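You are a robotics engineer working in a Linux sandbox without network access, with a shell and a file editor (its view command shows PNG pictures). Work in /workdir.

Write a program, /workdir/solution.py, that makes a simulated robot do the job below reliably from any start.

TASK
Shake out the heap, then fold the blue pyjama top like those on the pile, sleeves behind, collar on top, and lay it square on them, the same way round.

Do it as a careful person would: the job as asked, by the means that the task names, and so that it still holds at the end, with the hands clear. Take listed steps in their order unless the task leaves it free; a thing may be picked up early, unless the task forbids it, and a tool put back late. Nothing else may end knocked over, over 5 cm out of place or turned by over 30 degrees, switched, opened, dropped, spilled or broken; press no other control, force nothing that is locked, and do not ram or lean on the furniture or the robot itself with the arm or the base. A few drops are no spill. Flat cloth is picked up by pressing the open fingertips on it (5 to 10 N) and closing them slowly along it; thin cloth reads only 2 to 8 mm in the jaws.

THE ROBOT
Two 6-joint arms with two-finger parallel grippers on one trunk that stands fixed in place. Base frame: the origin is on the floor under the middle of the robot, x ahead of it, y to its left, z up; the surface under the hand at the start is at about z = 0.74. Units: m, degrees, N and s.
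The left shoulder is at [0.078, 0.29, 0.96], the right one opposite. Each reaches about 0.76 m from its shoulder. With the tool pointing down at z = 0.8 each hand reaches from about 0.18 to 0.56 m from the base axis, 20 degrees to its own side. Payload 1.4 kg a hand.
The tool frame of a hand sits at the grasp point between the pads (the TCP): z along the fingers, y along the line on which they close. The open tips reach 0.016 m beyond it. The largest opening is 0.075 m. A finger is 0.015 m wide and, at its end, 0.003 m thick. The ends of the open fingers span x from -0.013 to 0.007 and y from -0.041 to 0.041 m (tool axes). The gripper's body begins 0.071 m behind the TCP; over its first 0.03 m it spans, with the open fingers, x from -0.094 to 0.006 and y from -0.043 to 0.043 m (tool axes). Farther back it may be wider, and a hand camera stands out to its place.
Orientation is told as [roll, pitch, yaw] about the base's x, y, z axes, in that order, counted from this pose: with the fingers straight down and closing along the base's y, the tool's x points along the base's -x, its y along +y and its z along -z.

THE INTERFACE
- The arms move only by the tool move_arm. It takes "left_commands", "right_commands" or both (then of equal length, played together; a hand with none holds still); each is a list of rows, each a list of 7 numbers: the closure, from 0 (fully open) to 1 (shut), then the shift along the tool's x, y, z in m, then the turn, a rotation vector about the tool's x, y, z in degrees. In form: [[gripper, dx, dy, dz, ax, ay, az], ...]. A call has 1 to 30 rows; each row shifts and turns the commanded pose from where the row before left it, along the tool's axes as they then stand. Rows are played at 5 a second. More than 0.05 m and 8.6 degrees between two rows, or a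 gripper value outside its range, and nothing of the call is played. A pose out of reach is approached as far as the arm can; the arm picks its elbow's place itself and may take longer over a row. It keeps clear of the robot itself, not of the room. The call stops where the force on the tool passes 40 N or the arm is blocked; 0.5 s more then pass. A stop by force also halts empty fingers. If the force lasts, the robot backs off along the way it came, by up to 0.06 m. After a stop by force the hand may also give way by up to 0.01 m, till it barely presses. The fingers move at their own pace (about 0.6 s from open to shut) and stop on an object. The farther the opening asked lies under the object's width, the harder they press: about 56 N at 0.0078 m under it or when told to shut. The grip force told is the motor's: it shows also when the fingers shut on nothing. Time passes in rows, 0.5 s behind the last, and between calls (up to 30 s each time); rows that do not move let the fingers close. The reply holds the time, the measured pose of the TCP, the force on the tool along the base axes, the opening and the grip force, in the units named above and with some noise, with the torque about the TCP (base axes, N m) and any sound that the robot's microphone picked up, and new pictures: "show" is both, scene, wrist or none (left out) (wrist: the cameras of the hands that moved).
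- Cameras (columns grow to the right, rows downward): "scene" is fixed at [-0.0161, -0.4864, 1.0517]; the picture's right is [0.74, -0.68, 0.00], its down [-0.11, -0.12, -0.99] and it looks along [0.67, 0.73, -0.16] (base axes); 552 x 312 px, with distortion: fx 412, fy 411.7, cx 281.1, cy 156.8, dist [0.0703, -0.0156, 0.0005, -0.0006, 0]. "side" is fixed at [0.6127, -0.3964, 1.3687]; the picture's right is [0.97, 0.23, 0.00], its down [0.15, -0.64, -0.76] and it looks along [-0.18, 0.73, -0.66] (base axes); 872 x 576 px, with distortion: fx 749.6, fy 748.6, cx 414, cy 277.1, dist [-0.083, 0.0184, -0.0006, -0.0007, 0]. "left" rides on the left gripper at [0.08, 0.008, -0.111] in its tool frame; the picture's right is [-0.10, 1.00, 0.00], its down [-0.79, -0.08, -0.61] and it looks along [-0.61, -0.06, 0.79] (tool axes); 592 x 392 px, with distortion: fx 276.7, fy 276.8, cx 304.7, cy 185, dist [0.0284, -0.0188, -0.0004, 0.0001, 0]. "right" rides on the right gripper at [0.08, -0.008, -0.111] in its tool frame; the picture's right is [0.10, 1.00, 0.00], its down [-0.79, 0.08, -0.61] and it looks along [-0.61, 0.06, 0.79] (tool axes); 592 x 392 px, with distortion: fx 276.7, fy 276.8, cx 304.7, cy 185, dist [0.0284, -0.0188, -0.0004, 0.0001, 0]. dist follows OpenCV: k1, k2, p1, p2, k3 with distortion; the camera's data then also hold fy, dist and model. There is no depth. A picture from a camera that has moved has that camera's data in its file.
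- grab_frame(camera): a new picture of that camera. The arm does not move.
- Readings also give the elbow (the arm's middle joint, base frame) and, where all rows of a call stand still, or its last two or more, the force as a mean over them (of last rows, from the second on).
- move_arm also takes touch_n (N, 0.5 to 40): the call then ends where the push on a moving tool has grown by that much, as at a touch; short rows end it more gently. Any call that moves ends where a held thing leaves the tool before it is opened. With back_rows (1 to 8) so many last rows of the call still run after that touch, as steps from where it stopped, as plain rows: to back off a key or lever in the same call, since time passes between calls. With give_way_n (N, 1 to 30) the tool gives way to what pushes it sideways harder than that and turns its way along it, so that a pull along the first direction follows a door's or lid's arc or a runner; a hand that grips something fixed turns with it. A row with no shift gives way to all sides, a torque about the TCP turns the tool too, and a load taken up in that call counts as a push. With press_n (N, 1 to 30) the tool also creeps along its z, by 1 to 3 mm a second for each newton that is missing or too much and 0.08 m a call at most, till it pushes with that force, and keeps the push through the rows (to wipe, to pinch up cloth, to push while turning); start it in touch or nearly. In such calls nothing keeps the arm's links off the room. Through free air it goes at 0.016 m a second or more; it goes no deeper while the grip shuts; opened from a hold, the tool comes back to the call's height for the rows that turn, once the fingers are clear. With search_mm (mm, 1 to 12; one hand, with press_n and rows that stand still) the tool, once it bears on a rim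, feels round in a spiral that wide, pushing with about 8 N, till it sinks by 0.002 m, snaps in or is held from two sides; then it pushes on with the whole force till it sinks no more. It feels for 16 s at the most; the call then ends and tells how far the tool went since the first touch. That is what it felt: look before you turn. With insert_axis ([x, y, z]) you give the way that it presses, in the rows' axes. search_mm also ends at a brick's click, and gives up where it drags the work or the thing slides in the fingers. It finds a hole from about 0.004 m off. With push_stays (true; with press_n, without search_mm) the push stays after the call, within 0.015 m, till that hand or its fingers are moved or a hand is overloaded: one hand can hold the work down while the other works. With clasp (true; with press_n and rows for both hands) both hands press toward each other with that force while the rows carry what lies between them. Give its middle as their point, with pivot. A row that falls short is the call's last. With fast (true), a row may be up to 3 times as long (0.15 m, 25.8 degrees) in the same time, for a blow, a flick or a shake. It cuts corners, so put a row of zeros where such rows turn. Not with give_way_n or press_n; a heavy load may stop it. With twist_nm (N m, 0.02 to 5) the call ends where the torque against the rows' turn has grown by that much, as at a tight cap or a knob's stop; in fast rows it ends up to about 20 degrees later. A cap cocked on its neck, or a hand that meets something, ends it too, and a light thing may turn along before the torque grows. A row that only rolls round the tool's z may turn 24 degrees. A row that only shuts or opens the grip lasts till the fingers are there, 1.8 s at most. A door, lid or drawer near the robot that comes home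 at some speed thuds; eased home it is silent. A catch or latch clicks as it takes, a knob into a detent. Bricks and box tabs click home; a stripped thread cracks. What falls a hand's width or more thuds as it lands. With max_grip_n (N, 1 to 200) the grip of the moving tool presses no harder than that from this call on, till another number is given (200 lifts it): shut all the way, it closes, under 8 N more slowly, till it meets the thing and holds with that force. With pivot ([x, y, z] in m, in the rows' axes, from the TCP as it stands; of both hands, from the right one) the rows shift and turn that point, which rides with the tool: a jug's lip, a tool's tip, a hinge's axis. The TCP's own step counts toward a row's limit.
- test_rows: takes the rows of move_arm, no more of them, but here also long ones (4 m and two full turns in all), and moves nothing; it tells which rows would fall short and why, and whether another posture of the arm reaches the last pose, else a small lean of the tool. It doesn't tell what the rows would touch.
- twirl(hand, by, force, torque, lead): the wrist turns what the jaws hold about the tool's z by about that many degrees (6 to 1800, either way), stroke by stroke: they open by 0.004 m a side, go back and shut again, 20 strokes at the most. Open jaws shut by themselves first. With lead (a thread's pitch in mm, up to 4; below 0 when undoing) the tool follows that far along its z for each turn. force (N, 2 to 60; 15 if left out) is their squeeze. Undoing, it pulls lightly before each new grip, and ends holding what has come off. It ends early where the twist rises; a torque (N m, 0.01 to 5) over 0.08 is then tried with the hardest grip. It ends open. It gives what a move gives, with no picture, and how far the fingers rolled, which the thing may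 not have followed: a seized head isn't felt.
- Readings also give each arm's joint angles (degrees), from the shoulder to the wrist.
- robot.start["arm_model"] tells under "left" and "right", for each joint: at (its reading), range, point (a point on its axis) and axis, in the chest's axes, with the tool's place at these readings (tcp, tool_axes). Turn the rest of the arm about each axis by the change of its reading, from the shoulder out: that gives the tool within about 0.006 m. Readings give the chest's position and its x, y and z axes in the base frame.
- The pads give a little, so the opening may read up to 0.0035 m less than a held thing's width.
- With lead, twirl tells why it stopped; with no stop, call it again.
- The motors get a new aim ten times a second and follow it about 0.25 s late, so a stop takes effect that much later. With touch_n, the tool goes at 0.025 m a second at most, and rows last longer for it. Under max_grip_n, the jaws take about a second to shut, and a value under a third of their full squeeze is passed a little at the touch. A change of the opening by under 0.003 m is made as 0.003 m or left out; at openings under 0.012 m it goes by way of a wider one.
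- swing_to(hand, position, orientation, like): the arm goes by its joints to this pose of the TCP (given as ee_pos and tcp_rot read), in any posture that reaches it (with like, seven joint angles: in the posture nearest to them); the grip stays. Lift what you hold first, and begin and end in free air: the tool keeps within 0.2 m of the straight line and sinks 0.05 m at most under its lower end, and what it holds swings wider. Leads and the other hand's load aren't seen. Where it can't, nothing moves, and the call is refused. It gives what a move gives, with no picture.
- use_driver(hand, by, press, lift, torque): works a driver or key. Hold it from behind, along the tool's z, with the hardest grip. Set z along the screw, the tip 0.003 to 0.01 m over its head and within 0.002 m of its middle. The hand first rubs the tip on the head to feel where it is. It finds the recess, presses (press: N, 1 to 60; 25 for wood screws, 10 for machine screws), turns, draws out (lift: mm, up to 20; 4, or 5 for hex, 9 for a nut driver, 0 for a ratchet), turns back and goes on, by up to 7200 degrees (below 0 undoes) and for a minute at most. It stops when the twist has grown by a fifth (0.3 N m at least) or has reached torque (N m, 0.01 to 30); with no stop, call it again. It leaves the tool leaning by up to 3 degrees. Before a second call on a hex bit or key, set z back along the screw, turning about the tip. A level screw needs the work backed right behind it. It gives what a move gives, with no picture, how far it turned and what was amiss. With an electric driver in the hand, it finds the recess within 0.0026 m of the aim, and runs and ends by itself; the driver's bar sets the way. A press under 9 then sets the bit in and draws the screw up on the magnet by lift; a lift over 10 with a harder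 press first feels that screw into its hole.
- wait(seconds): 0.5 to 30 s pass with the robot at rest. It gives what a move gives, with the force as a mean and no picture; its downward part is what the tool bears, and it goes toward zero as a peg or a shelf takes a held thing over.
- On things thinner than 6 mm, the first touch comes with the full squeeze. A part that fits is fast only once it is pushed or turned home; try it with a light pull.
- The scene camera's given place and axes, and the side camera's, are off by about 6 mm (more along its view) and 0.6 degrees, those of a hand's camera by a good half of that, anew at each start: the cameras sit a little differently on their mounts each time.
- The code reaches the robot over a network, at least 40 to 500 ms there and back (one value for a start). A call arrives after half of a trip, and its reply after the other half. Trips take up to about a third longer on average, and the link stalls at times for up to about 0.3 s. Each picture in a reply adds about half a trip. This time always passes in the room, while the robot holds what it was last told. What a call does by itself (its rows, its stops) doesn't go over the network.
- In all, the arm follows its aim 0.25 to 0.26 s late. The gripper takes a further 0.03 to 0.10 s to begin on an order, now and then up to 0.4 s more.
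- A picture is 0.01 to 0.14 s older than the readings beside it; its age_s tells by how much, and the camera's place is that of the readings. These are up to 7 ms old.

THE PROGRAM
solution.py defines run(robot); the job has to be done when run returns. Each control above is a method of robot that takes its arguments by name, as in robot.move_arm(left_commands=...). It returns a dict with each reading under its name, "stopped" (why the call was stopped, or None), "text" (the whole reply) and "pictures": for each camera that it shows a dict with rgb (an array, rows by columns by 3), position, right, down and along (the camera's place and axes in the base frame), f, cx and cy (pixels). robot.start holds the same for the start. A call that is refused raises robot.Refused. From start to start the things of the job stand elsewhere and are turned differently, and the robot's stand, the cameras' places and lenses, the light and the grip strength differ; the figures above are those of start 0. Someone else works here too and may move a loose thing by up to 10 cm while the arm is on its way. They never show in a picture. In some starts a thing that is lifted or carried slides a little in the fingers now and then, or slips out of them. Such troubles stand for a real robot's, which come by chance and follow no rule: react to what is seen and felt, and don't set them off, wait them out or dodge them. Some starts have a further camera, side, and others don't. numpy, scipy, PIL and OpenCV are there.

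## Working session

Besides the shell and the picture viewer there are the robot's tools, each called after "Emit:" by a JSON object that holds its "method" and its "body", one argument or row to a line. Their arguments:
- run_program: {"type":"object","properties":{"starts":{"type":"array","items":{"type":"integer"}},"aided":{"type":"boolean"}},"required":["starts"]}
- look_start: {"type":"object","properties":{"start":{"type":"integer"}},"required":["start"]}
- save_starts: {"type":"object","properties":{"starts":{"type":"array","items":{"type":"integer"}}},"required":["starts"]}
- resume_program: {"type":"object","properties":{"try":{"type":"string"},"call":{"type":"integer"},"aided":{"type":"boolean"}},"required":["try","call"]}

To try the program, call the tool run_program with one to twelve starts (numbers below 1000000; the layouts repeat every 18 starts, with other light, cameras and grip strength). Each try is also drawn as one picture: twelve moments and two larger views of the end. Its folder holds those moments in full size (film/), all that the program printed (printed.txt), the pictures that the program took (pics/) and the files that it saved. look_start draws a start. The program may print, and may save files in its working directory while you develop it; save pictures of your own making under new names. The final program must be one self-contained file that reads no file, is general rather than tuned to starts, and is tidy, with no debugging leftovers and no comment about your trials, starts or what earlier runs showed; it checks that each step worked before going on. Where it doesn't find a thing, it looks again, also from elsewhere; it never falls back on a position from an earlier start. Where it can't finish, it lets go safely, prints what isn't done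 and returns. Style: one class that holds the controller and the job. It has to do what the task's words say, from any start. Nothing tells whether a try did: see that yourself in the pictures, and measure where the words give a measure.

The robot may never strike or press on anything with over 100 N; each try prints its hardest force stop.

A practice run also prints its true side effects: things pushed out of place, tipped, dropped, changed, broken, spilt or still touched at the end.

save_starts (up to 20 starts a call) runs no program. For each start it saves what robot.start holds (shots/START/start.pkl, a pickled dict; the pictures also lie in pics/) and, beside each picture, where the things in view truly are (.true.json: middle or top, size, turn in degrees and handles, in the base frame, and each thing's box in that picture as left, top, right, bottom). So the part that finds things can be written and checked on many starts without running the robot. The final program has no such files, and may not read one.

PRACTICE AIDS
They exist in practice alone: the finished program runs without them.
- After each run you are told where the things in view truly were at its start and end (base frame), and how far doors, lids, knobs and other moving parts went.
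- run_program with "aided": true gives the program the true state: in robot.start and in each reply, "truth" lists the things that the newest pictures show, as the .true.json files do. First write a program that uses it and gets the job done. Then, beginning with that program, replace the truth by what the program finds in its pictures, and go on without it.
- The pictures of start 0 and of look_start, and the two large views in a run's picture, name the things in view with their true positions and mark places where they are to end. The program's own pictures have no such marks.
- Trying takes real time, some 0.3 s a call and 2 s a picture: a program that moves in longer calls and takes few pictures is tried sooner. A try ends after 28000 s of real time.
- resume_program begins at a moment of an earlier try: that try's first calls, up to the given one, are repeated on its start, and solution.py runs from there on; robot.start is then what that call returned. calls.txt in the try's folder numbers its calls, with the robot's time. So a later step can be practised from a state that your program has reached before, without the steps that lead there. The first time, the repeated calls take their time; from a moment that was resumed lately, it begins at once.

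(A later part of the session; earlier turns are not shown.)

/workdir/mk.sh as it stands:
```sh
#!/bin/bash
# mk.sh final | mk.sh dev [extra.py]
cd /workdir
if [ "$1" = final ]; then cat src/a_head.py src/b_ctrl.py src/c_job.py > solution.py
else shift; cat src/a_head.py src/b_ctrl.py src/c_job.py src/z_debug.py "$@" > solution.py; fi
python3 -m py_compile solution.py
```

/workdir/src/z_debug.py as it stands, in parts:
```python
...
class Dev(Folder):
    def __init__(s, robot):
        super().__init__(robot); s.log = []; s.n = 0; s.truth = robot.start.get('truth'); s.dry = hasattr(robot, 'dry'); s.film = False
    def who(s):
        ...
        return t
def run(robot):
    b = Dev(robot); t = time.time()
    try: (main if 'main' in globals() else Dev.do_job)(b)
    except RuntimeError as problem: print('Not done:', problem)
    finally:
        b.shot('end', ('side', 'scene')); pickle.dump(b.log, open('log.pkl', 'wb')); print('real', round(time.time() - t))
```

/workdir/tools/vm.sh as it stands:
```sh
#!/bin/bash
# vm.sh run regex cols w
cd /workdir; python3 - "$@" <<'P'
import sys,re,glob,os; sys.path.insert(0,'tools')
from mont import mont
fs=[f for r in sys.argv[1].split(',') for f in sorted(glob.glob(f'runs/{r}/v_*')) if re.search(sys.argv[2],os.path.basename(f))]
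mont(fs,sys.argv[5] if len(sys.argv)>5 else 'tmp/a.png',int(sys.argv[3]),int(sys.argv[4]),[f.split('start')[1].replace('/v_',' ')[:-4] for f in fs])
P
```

Emit:
{"method": "run_program", "body": {
  "starts": [7,13,15,25,21,24,14,17],
  "aided": true
}}

```text
start 7: the program crashed; ended at 0 s after 0 calls; force stops 0; side effects: none; picture: runs/009_start7/film.png
truly, at the start (base frame, m): blue pyjama top middle [0.419, 0.032, 0.742], its own corners (two of the hem, then the upper outer ends) [[0.189, 0.2, 0.742], [0.187, -0.133, 0.742], [0.531, -0.221, 0.743], [0.535, 0.283, 0.743]], the middle of its top edge [0.622, 0.031, 0.742], 100% lying open; folded green pyjama top middle [0.349, -0.405, 0.771], turned -81.0 degrees; folded red pyjama top middle [0.349, -0.396, 0.75], turned -84.0 degrees
truly, at the end (base frame, m): blue pyjama top middle [0.419, 0.032, 0.742], its own corners (two of the hem, then the upper outer ends) [[0.189, 0.2, 0.742], [0.187, -0.133, 0.742], [0.531, -0.221, 0.743], [0.535, 0.283, 0.743]], the middle of its top edge [0.622, 0.031, 0.742], 100% lying open; folded green pyjama top middle [0.349, -0.405, 0.771], turned -81.0 degrees; folded red pyjama top middle [0.349, -0.396, 0.75], turned -84.0 degrees
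real 0
Traceback (most recent call last):
  File "solution.py", line 711, in run
    try: (main if 'main' in globals() else Dev.do_job)(b)
         ~~~~~~~~~~~~~~~~~~~~~~~~~~~~~~~~~~~~~~~~~~~~~^^^
  File "solution.py", line 749, in main
    top = s.calibrate(); s.find_pile(); top = s.find_top(top, {'scale': 0.003})
  File "solution.py", line 495, in calibrate
    top = self.locate(views, 'blue', outline(), {'scale': 0.003}, 180, calibrate=True)
  File "solution.py", line 702, in locate
    if s.dry: return s.robot.locate(s, colour, top, calibrate)
                     ~~~~~~~~~~~~~~^^^^^^^^^^^^^^^^^^^^^^^^^^^
TypeError: Robot.__getattr__.<locals>.call() takes 0 positional arguments but 4 were given

start 13: the program crashed; ended at 0 s after 0 calls; force stops 0; side effects: none; picture: runs/009_start13/film.png
truly, at the start (base frame, m): blue pyjama top middle [0.474, 0.042, 0.742], its own corners (two of the hem, then the upper outer ends) [[0.245, 0.211, 0.742], [0.241, -0.122, 0.742], [0.586, -0.212, 0.743], [0.592, 0.293, 0.743]], the middle of its top edge [0.677, 0.039, 0.742], 100% lying open; folded green pyjama top middle [0.461, -0.388, 0.771], turned -70.0 degrees; folded red pyjama top middle [0.458, -0.383, 0.75], turned -73.0 degrees
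truly, at the end (base frame, m): blue pyjama top middle [0.474, 0.042, 0.742], its own corners (two of the hem, then the upper outer ends) [[0.245, 0.211, 0.742], [0.241, -0.122, 0.742], [0.586, -0.212, 0.743], [0.592, 0.293, 0.743]], the middle of its top edge [0.677, 0.039, 0.742], 100% lying open; folded green pyjama top middle [0.461, -0.388, 0.771], turned -70.0 degrees; folded red pyjama top middle [0.458, -0.383, 0.75], turned -73.0 degrees
real 0
Traceback (most recent call last):
  File "solution.py", line 711, in run
    try: (main if 'main' in globals() else Dev.do_job)(b)
         ~~~~~~~~~~~~~~~~~~~~~~~~~~~~~~~~~~~~~~~~~~~~~^^^
  File "solution.py", line 749, in main
    top = s.calibrate(); s.find_pile(); top = s.find_top(top, {'scale': 0.003})
  File "solution.py", line 495, in calibrate
    top = self.locate(views, 'blue', outline(), {'scale': 0.003}, 180, calibrate=True)
  File "solution.py", line 702, in locate
    if s.dry: return s.robot.locate(s, colour, top, calibrate)
                     ~~~~~~~~~~~~~~^^^^^^^^^^^^^^^^^^^^^^^^^^^
TypeError: Robot.__getattr__.<locals>.call() takes 0 positional arguments but 4 were given

start 15: the program crashed; ended at 0 s after 0 calls; force stops 0; side effects: none; picture: runs/009_start15/film.png
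truly, at the start (base frame, m): blue pyjama top middle [0.463, 0.074, 0.742], its own corners (two of the hem, then the upper outer ends) [[0.234, 0.244, 0.742], [0.229, -0.089, 0.742], [0.574, -0.18, 0.743], [0.582, 0.324, 0.743]], the middle of its top edge [0.666, 0.07, 0.742], 100% lying open; folded green pyjama top middle [0.474, -0.341, 0.771], turned -89.0 degrees; folded red pyjama top middle [0.473, -0.338, 0.75], turned -92.0 degrees
truly, at the end (base frame, m): blue pyjama top middle [0.463, 0.074, 0.742], its own corners (two of the hem, then the upper outer ends) [[0.234, 0.244, 0.742], [0.229, -0.089, 0.742], [0.574, -0.18, 0.743], [0.582, 0.324, 0.743]], the middle of its top edge [0.666, 0.07, 0.742], 100% lying open; folded green pyjama top middle [0.474, -0.341, 0.771], turned -89.0 degrees; folded red pyjama top middle [0.473, -0.338, 0.75], turned -92.0 degrees
real 0
Traceback (most recent call last):
  File "solution.py", line 711, in run
    try: (main if 'main' in globals() else Dev.do_job)(b)
         ~~~~~~~~~~~~~~~~~~~~~~~~~~~~~~~~~~~~~~~~~~~~~^^^
  File "solution.py", line 749, in main
    top = s.calibrate(); s.find_pile(); top = s.find_top(top, {'scale': 0.003})
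  File "solution.py", line 495, in calibrate
    top = self.locate(views, 'blue', outline(), {'scale': 0.003}, 180, calibrate=True)
  File "solution.py", line 702, in locate
    if s.dry: return s.robot.locate(s, colour, top, calibrate)
                     ~~~~~~~~~~~~~~^^^^^^^^^^^^^^^^^^^^^^^^^^^
TypeError: Robot.__getattr__.<locals>.call() takes 0 positional arguments but 4 were given

start 25: the program crashed; ended at 0 s after 0 calls; force stops 0; side effects: none; picture: runs/009_start25/film.png
truly, at the start (base frame, m): blue pyjama top middle [0.419, 0.032, 0.742], its own corners (two of the hem, then the upper outer ends) [[0.189, 0.2, 0.742], [0.187, -0.133, 0.742], [0.531, -0.221, 0.743], [0.535, 0.283, 0.743]], the middle of its top edge [0.622, 0.031, 0.742], 100% lying open; folded green pyjama top middle [0.349, -0.405, 0.771], turned -81.0 degrees; folded red pyjama top middle [0.349, -0.396, 0.75], turned -84.0 degrees
truly, at the end (base frame, m): blue pyjama top middle [0.419, 0.032, 0.742], its own corners (two of the hem, then the upper outer ends) [[0.189, 0.2, 0.742], [0.187, -0.133, 0.742], [0.531, -0.221, 0.743], [0.535, 0.283, 0.743]], the middle of its top edge [0.622, 0.031, 0.742], 100% lying open; folded green pyjama top middle [0.349, -0.405, 0.771], turned -81.0 degrees; folded red pyjama top middle [0.349, -0.396, 0.75], turned -84.0 degrees
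real 0
Traceback (most recent call last):
  File "solution.py", line 711, in run
    try: (main if 'main' in globals() else Dev.do_job)(b)
         ~~~~~~~~~~~~~~~~~~~~~~~~~~~~~~~~~~~~~~~~~~~~~^^^
  File "solution.py", line 749, in main
    top = s.calibrate(); s.find_pile(); top = s.find_top(top, {'scale': 0.003})
  File "solution.py", line 495, in calibrate
    top = self.locate(views, 'blue', outline(), {'scale': 0.003}, 180, calibrate=True)
  File "solution.py", line 702, in locate
    if s.dry: return s.robot.locate(s, colour, top, calibrate)
                     ~~~~~~~~~~~~~~^^^^^^^^^^^^^^^^^^^^^^^^^^^
TypeError: Robot.__getattr__.<locals>.call() takes 0 positional arguments but 4 were given

start 21: the program crashed; ended at 0 s after 0 calls; force stops 0; side effects: none; picture: runs/009_start21/film.png
truly, at the start (base frame, m): blue pyjama top middle [0.418, 0.044, 0.742], its own corners (two of the hem, then the upper outer ends) [[0.191, 0.216, 0.742], [0.182, -0.117, 0.742], [0.526, -0.212, 0.743], [0.539, 0.293, 0.743]], the middle of its top edge [0.621, 0.038, 0.742], 100% lying open; folded green pyjama top middle [0.365, -0.395, 0.771], turned -97.0 degrees; folded red pyjama top middle [0.363, -0.398, 0.75], turned -100.0 degrees
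truly, at the end (base frame, m): blue pyjama top middle [0.418, 0.044, 0.742], its own corners (two of the hem, then the upper outer ends) [[0.191, 0.216, 0.742], [0.182, -0.117, 0.742], [0.526, -0.212, 0.743], [0.539, 0.293, 0.743]], the middle of its top edge [0.621, 0.038, 0.742], 100% lying open; folded green pyjama top middle [0.365, -0.395, 0.771], turned -97.0 degrees; folded red pyjama top middle [0.363, -0.398, 0.75], turned -100.0 degrees
real 0
Traceback (most recent call last):
  File "solution.py", line 711, in run
    try: (main if 'main' in globals() else Dev.do_job)(b)
         ~~~~~~~~~~~~~~~~~~~~~~~~~~~~~~~~~~~~~~~~~~~~~^^^
  File "solution.py", line 749, in main
    top = s.calibrate(); s.find_pile(); top = s.find_top(top, {'scale': 0.003})
  File "solution.py", line 495, in calibrate
    top = self.locate(views, 'blue', outline(), {'scale': 0.003}, 180, calibrate=True)
  File "solution.py", line 702, in locate
    if s.dry: return s.robot.locate(s, colour, top, calibrate)
                     ~~~~~~~~~~~~~~^^^^^^^^^^^^^^^^^^^^^^^^^^^
TypeError: Robot.__getattr__.<locals>.call() takes 0 positional arguments but 4 were given

start 24: the program crashed; ended at 0 s after 0 calls; force stops 0; side effects: none; picture: runs/009_start24/film.png
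truly, at the start (base frame, m): blue pyjama top middle [0.409, 0.086, 0.742], its own corners (two of the hem, then the upper outer ends) [[0.17, 0.242, 0.742], [0.186, -0.091, 0.742], [0.536, -0.161, 0.743], [0.512, 0.344, 0.743]], the middle of its top edge [0.612, 0.096, 0.742], 100% lying open; folded green pyjama top middle [0.333, -0.392, 0.771], turned -86.0 degrees; folded red pyjama top middle [0.333, -0.386, 0.75], turned -89.0 degrees
truly, at the end (base frame, m): blue pyjama top middle [0.409, 0.086, 0.742], its own corners (two of the hem, then the upper outer ends) [[0.17, 0.242, 0.742], [0.186, -0.091, 0.742], [0.536, -0.161, 0.743], [0.512, 0.344, 0.743]], the middle of its top edge [0.612, 0.096, 0.742], 100% lying open; folded green pyjama top middle [0.333, -0.392, 0.771], turned -86.0 degrees; folded red pyjama top middle [0.333, -0.386, 0.75], turned -89.0 degrees
real 0
Traceback (most recent call last):
  File "solution.py", line 711, in run
    try: (main if 'main' in globals() else Dev.do_job)(b)
         ~~~~~~~~~~~~~~~~~~~~~~~~~~~~~~~~~~~~~~~~~~~~~^^^
  File "solution.py", line 749, in main
    top = s.calibrate(); s.find_pile(); top = s.find_top(top, {'scale': 0.003})
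  File "solution.py", line 495, in calibrate
    top = self.locate(views, 'blue', outline(), {'scale': 0.003}, 180, calibrate=True)
  File "solution.py", line 702, in locate
    if s.dry: return s.robot.locate(s, colour, top, calibrate)
                     ~~~~~~~~~~~~~~^^^^^^^^^^^^^^^^^^^^^^^^^^^
TypeError: Robot.__getattr__.<locals>.call() takes 0 positional arguments but 4 were given

start 14: the program crashed; ended at 0 s after 0 calls; force stops 0; side effects: none; picture: runs/009_start14/film.png
truly, at the start (base frame, m): blue pyjama top middle [0.469, -0.07, 0.742], its own corners (two of the hem, then the upper outer ends) [[0.241, 0.101, 0.742], [0.234, -0.232, 0.742], [0.578, -0.325, 0.743], [0.589, 0.179, 0.743]], the middle of its top edge [0.672, -0.075, 0.742], 100% lying open; folded green pyjama top middle [0.458, -0.477, 0.771], turned -110.0 degrees; folded red pyjama top middle [0.457, -0.47, 0.75], turned -113.0 degrees
truly, at the end (base frame, m): blue pyjama top middle [0.469, -0.07, 0.742], its own corners (two of the hem, then the upper outer ends) [[0.241, 0.101, 0.742], [0.234, -0.232, 0.742], [0.578, -0.325, 0.743], [0.589, 0.179, 0.743]], the middle of its top edge [0.672, -0.075, 0.742], 100% lying open; folded green pyjama top middle [0.458, -0.477, 0.771], turned -110.0 degrees; folded red pyjama top middle [0.457, -0.47, 0.75], turned -113.0 degrees
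real 0
Traceback (most recent call last):
  File "solution.py", line 711, in run
    try: (main if 'main' in globals() else Dev.do_job)(b)
         ~~~~~~~~~~~~~~~~~~~~~~~~~~~~~~~~~~~~~~~~~~~~~^^^
  File "solution.py", line 749, in main
    top = s.calibrate(); s.find_pile(); top = s.find_top(top, {'scale': 0.003})
  File "solution.py", line 495, in calibrate
    top = self.locate(views, 'blue', outline(), {'scale': 0.003}, 180, calibrate=True)
  File "solution.py", line 702, in locate
    if s.dry: return s.robot.locate(s, colour, top, calibrate)
                     ~~~~~~~~~~~~~~^^^^^^^^^^^^^^^^^^^^^^^^^^^
TypeError: Robot.__getattr__.<locals>.call() takes 0 positional arguments but 4 were given

start 17: the program crashed; ended at 0 s after 0 calls; force stops 0; side effects: none; picture: runs/009_start17/film.png
truly, at the start (base frame, m): blue pyjama top middle [0.45, 0.125, 0.742], its own corners (two of the hem, then the upper outer ends) [[0.222, 0.295, 0.742], [0.216, -0.038, 0.742], [0.56, -0.13, 0.743], [0.569, 0.375, 0.743]], the middle of its top edge [0.653, 0.121, 0.742], 100% lying open; folded green pyjama top middle [0.417, -0.326, 0.771], turned -123.0 degrees; folded red pyjama top middle [0.415, -0.318, 0.75], turned -125.0 degrees
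truly, at the end (base frame, m): blue pyjama top middle [0.45, 0.125, 0.742], its own corners (two of the hem, then the upper outer ends) [[0.222, 0.295, 0.742], [0.216, -0.038, 0.742], [0.56, -0.13, 0.743], [0.569, 0.375, 0.743]], the middle of its top edge [0.653, 0.121, 0.742], 100% lying open; folded green pyjama top middle [0.417, -0.326, 0.771], turned -123.0 degrees; folded red pyjama top middle [0.415, -0.318, 0.75], turned -125.0 degrees
real 0
Traceback (most recent call last):
  File "solution.py", line 711, in run
    try: (main if 'main' in globals() else Dev.do_job)(b)
         ~~~~~~~~~~~~~~~~~~~~~~~~~~~~~~~~~~~~~~~~~~~~~^^^
  File "solution.py", line 749, in main
    top = s.calibrate(); s.find_pile(); top = s.find_top(top, {'scale': 0.003})
  File "solution.py", line 495, in calibrate
    top = self.locate(views, 'blue', outline(), {'scale': 0.003}, 180, calibrate=True)
  File "solution.py", line 702, in locate
    if s.dry: return s.robot.locate(s, colour, top, calibrate)
                     ~~~~~~~~~~~~~~^^^^^^^^^^^^^^^^^^^^^^^^^^^
TypeError: Robot.__getattr__.<locals>.call() takes 0 positional arguments but 4 were given
```

```bash
cd /workdir && python3 - <<'E'
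s=open('src/z_debug.py').read()
s=s.replace("s.dry = hasattr(robot, 'dry')","s.dry = type(robot).__name__ == 'Fake'")
s=s.replace("def run(robot):\n    b = Dev(robot); t = time.time()\n","def run(robot):\n    b = Dev(robot); t = time.time(); out = sys.stdout\n    if not b.dry: sys.stdout = open('log.txt', 'w', buffering=1)\n")
s=s.replace("    except RuntimeError as problem: print('Not done:', problem)\n    finally:\n","    except RuntimeError as problem: print('Not done:', problem, file=out)\n    finally:\n        sys.stdout = out\n")
open('src/z_debug.py','w').write(s)
s=open('tools/vm.sh').read().replace("[:-4]","[:-4]"); 
E
rm -rf runs/009*; ./mk.sh dev dev/f1.py && python3 tools/dry.py 25 | tail -2
```

```text
real 2
WALLS far/left/right [0.019 0.116 0.082] time 104
```

Emit:
{"method": "run_program", "body": {
  "starts": [7,13,15,25,21,24,14,17],
  "aided": true
}}

```text
start 7: the program ran to its end; ended at 193 s after 143 calls; force stops 0; side effects: none; picture: runs/010_start7/film.png
truly, at the start (base frame, m): blue pyjama top middle [0.419, 0.032, 0.742], its own corners (two of the hem, then the upper outer ends) [[0.189, 0.2, 0.742], [0.187, -0.133, 0.742], [0.531, -0.221, 0.743], [0.535, 0.283, 0.743]], the middle of its top edge [0.622, 0.031, 0.742], 100% lying open; folded green pyjama top middle [0.349, -0.405, 0.771], turned -81.0 degrees; folded red pyjama top middle [0.349, -0.396, 0.75], turned -84.0 degrees
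truly, at the end (base frame, m): blue pyjama top middle [0.317, -0.386, 0.799], its own corners (two of the hem, then the upper outer ends) [[0.391, -0.37, 0.783], [0.419, -0.454, 0.792], [0.343, -0.319, 0.802], [0.338, -0.41, 0.787]], the middle of its top edge [0.425, -0.371, 0.79], 26% lying open; folded green pyjama top middle [0.349, -0.405, 0.771], turned -81.0 degrees; folded red pyjama top middle [0.349, -0.396, 0.75], turned -84.0 degrees
real 1227

start 13: the program ran to its end; ended at 198 s after 130 calls; force stops 0; side effects: none; picture: runs/010_start13/film.png
truly, at the start (base frame, m): blue pyjama top middle [0.474, 0.042, 0.742], its own corners (two of the hem, then the upper outer ends) [[0.245, 0.211, 0.742], [0.241, -0.122, 0.742], [0.586, -0.212, 0.743], [0.592, 0.293, 0.743]], the middle of its top edge [0.677, 0.039, 0.742], 100% lying open; folded green pyjama top middle [0.461, -0.388, 0.771], turned -70.0 degrees; folded red pyjama top middle [0.458, -0.383, 0.75], turned -73.0 degrees
truly, at the end (base frame, m): blue pyjama top middle [0.451, -0.393, 0.796], its own corners (two of the hem, then the upper outer ends) [[0.529, -0.273, 0.798], [0.571, -0.461, 0.778], [0.539, -0.407, 0.785], [0.475, -0.374, 0.804]], the middle of its top edge [0.536, -0.355, 0.788], 30% lying open; folded green pyjama top middle [0.46, -0.388, 0.771], turned -70.0 degrees; folded red pyjama top middle [0.458, -0.383, 0.75], turned -73.0 degrees
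real 1269

start 15: the program ran to its end; ended at 251 s after 136 calls; force stops 0; side effects: none; picture: runs/010_start15/film.png
truly, at the start (base frame, m): blue pyjama top middle [0.463, 0.074, 0.742], its own corners (two of the hem, then the upper outer ends) [[0.234, 0.244, 0.742], [0.229, -0.089, 0.742], [0.574, -0.18, 0.743], [0.582, 0.324, 0.743]], the middle of its top edge [0.666, 0.07, 0.742], 100% lying open; folded green pyjama top middle [0.474, -0.341, 0.771], turned -89.0 degrees; folded red pyjama top middle [0.473, -0.338, 0.75], turned -92.0 degrees
truly, at the end (base frame, m): blue pyjama top middle [0.469, -0.331, 0.798], its own corners (two of the hem, then the upper outer ends) [[0.535, -0.231, 0.779], [0.572, -0.436, 0.795], [0.538, -0.322, 0.785], [0.499, -0.314, 0.795]], the middle of its top edge [0.565, -0.319, 0.783], 28% lying open; folded green pyjama top middle [0.474, -0.341, 0.771], turned -90.0 degrees; folded red pyjama top middle [0.472, -0.338, 0.75], turned -92.0 degrees
truly, parts that move: bathroom door lever turns from 0 (shut) to 40 (open) degrees: -0 at the start, -0 to -0 on the way, -0 at the end
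real 1908

start 25: the program ran to its end; ended at 139 s after 103 calls; force stops 0; side effects: none; picture: runs/010_start25/film.png
truly, at the start (base frame, m): blue pyjama top middle [0.419, 0.032, 0.742], its own corners (two of the hem, then the upper outer ends) [[0.189, 0.2, 0.742], [0.187, -0.133, 0.742], [0.531, -0.221, 0.743], [0.535, 0.283, 0.743]], the middle of its top edge [0.622, 0.031, 0.742], 100% lying open; folded green pyjama top middle [0.349, -0.405, 0.771], turned -81.0 degrees; folded red pyjama top middle [0.349, -0.396, 0.75], turned -84.0 degrees
truly, at the end (base frame, m): blue pyjama top middle [0.334, -0.397, 0.797], its own corners (two of the hem, then the upper outer ends) [[0.438, -0.34, 0.793], [0.456, -0.498, 0.779], [0.348, -0.305, 0.787], [0.386, -0.431, 0.804]], the middle of its top edge [0.433, -0.404, 0.788], 27% lying open; folded green pyjama top middle [0.349, -0.405, 0.771], turned -81.0 degrees; folded red pyjama top middle [0.349, -0.396, 0.75], turned -84.0 degrees
real 979

start 21: the program ran to its end; ended at 140 s after 103 calls; force stops 0; side effects: none; picture: runs/010_start21/film.png
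truly, at the start (base frame, m): blue pyjama top middle [0.418, 0.044, 0.742], its own corners (two of the hem, then the upper outer ends) [[0.191, 0.216, 0.742], [0.182, -0.117, 0.742], [0.526, -0.212, 0.743], [0.539, 0.293, 0.743]], the middle of its top edge [0.621, 0.038, 0.742], 100% lying open; folded green pyjama top middle [0.365, -0.395, 0.771], turned -97.0 degrees; folded red pyjama top middle [0.363, -0.398, 0.75], turned -100.0 degrees
truly, at the end (base frame, m): blue pyjama top middle [0.353, -0.404, 0.799], its own corners (two of the hem, then the upper outer ends) [[0.488, -0.329, 0.79], [0.402, -0.498, 0.763], [0.426, -0.462, 0.795], [0.403, -0.429, 0.805]], the middle of its top edge [0.441, -0.425, 0.797], 27% lying open; folded green pyjama top middle [0.365, -0.395, 0.771], turned -97.0 degrees; folded red pyjama top middle [0.363, -0.398, 0.75], turned -100.0 degrees; bathroom door lever middle [-0.012, -0.719, 1.021], turned to -0.0 degrees (shut 0.0, open 40.0)
truly, parts that move: bathroom door lever turns from 0 (shut) to 40 (open) degrees: -0 at the start, -0 to -0 on the way, -0 at the end
real 963

start 24: the program ran to its end; ended at 139 s after 88 calls; force stops 0; side effects: pyjama top is still touched; picture: runs/010_start24/film.png
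truly, at the start (base frame, m): blue pyjama top middle [0.409, 0.086, 0.742], its own corners (two of the hem, then the upper outer ends) [[0.17, 0.242, 0.742], [0.186, -0.091, 0.742], [0.536, -0.161, 0.743], [0.512, 0.344, 0.743]], the middle of its top edge [0.612, 0.096, 0.742], 100% lying open; folded green pyjama top middle [0.333, -0.392, 0.771], turned -86.0 degrees; folded red pyjama top middle [0.333, -0.386, 0.75], turned -89.0 degrees
truly, at the end (base frame, m): blue pyjama top middle [0.424, 0.049, 0.751], its own corners (two of the hem, then the upper outer ends) [[0.264, -0.109, 0.745], [0.414, -0.126, 0.742], [0.393, 0.151, 0.742], [0.517, 0.117, 0.745]], the middle of its top edge [0.524, 0.195, 0.742], 40% lying open; folded red pyjama top middle [0.333, -0.386, 0.75], turned -89.0 degrees; folded green pyjama top middle [0.333, -0.392, 0.771], turned -86.0 degrees
truly, parts that move: bathroom door lever turns from 0 (shut) to 40 (open) degrees: -0 at the start, -0 to -0 on the way, -0 at the end
Not done: a pinch did not take
real 698

start 14: the program ran to its end; ended at 91 s after 75 calls; force stops 0; side effects: none; picture: runs/010_start14/film.png
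truly, at the start (base frame, m): blue pyjama top middle [0.469, -0.07, 0.742], its own corners (two of the hem, then the upper outer ends) [[0.241, 0.101, 0.742], [0.234, -0.232, 0.742], [0.578, -0.325, 0.743], [0.589, 0.179, 0.743]], the middle of its top edge [0.672, -0.075, 0.742], 100% lying open; folded green pyjama top middle [0.458, -0.477, 0.771], turned -110.0 degrees; folded red pyjama top middle [0.457, -0.47, 0.75], turned -113.0 degrees
truly, at the end (base frame, m): blue pyjama top middle [0.427, 0.055, 0.748], its own corners (two of the hem, then the upper outer ends) [[0.287, -0.133, 0.742], [0.314, -0.138, 0.742], [0.423, 0.183, 0.741], [0.535, 0.119, 0.746]], the middle of its top edge [0.524, 0.222, 0.745], 50% lying open; folded green pyjama top middle [0.458, -0.477, 0.771], turned -110.0 degrees; folded red pyjama top middle [0.457, -0.47, 0.75], turned -113.0 degrees
Not done: the pile is out of reach
real 599

start 17: the program ran to its end; ended at 104 s after 70 calls; force stops 0; side effects: none; picture: runs/010_start17/film.png
truly, at the start (base frame, m): blue pyjama top middle [0.45, 0.125, 0.742], its own corners (two of the hem, then the upper outer ends) [[0.222, 0.295, 0.742], [0.216, -0.038, 0.742], [0.56, -0.13, 0.743], [0.569, 0.375, 0.743]], the middle of its top edge [0.653, 0.121, 0.742], 100% lying open; folded green pyjama top middle [0.417, -0.326, 0.771], turned -123.0 degrees; folded red pyjama top middle [0.415, -0.318, 0.75], turned -125.0 degrees
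truly, at the end (base frame, m): blue pyjama top middle [0.437, 0.074, 0.748], its own corners (two of the hem, then the upper outer ends) [[0.285, -0.094, 0.742], [0.316, -0.11, 0.742], [0.42, 0.188, 0.741], [0.52, 0.126, 0.745]], the middle of its top edge [0.548, 0.23, 0.751], 47% lying open; folded green pyjama top middle [0.417, -0.326, 0.771], turned -123.0 degrees; folded red pyjama top middle [0.415, -0.318, 0.75], turned -125.0 degrees; bathroom door lever middle [0.038, -0.669, 1.021], turned to -0.0 degrees (shut 0.0, open 40.0)
truly, parts that move: bathroom door lever turns from 0 (shut) to 40 (open) degrees: -0 at the start, -0 to -0 on the way, -0 at the end
Not done: the pile is out of reach
real 718
```

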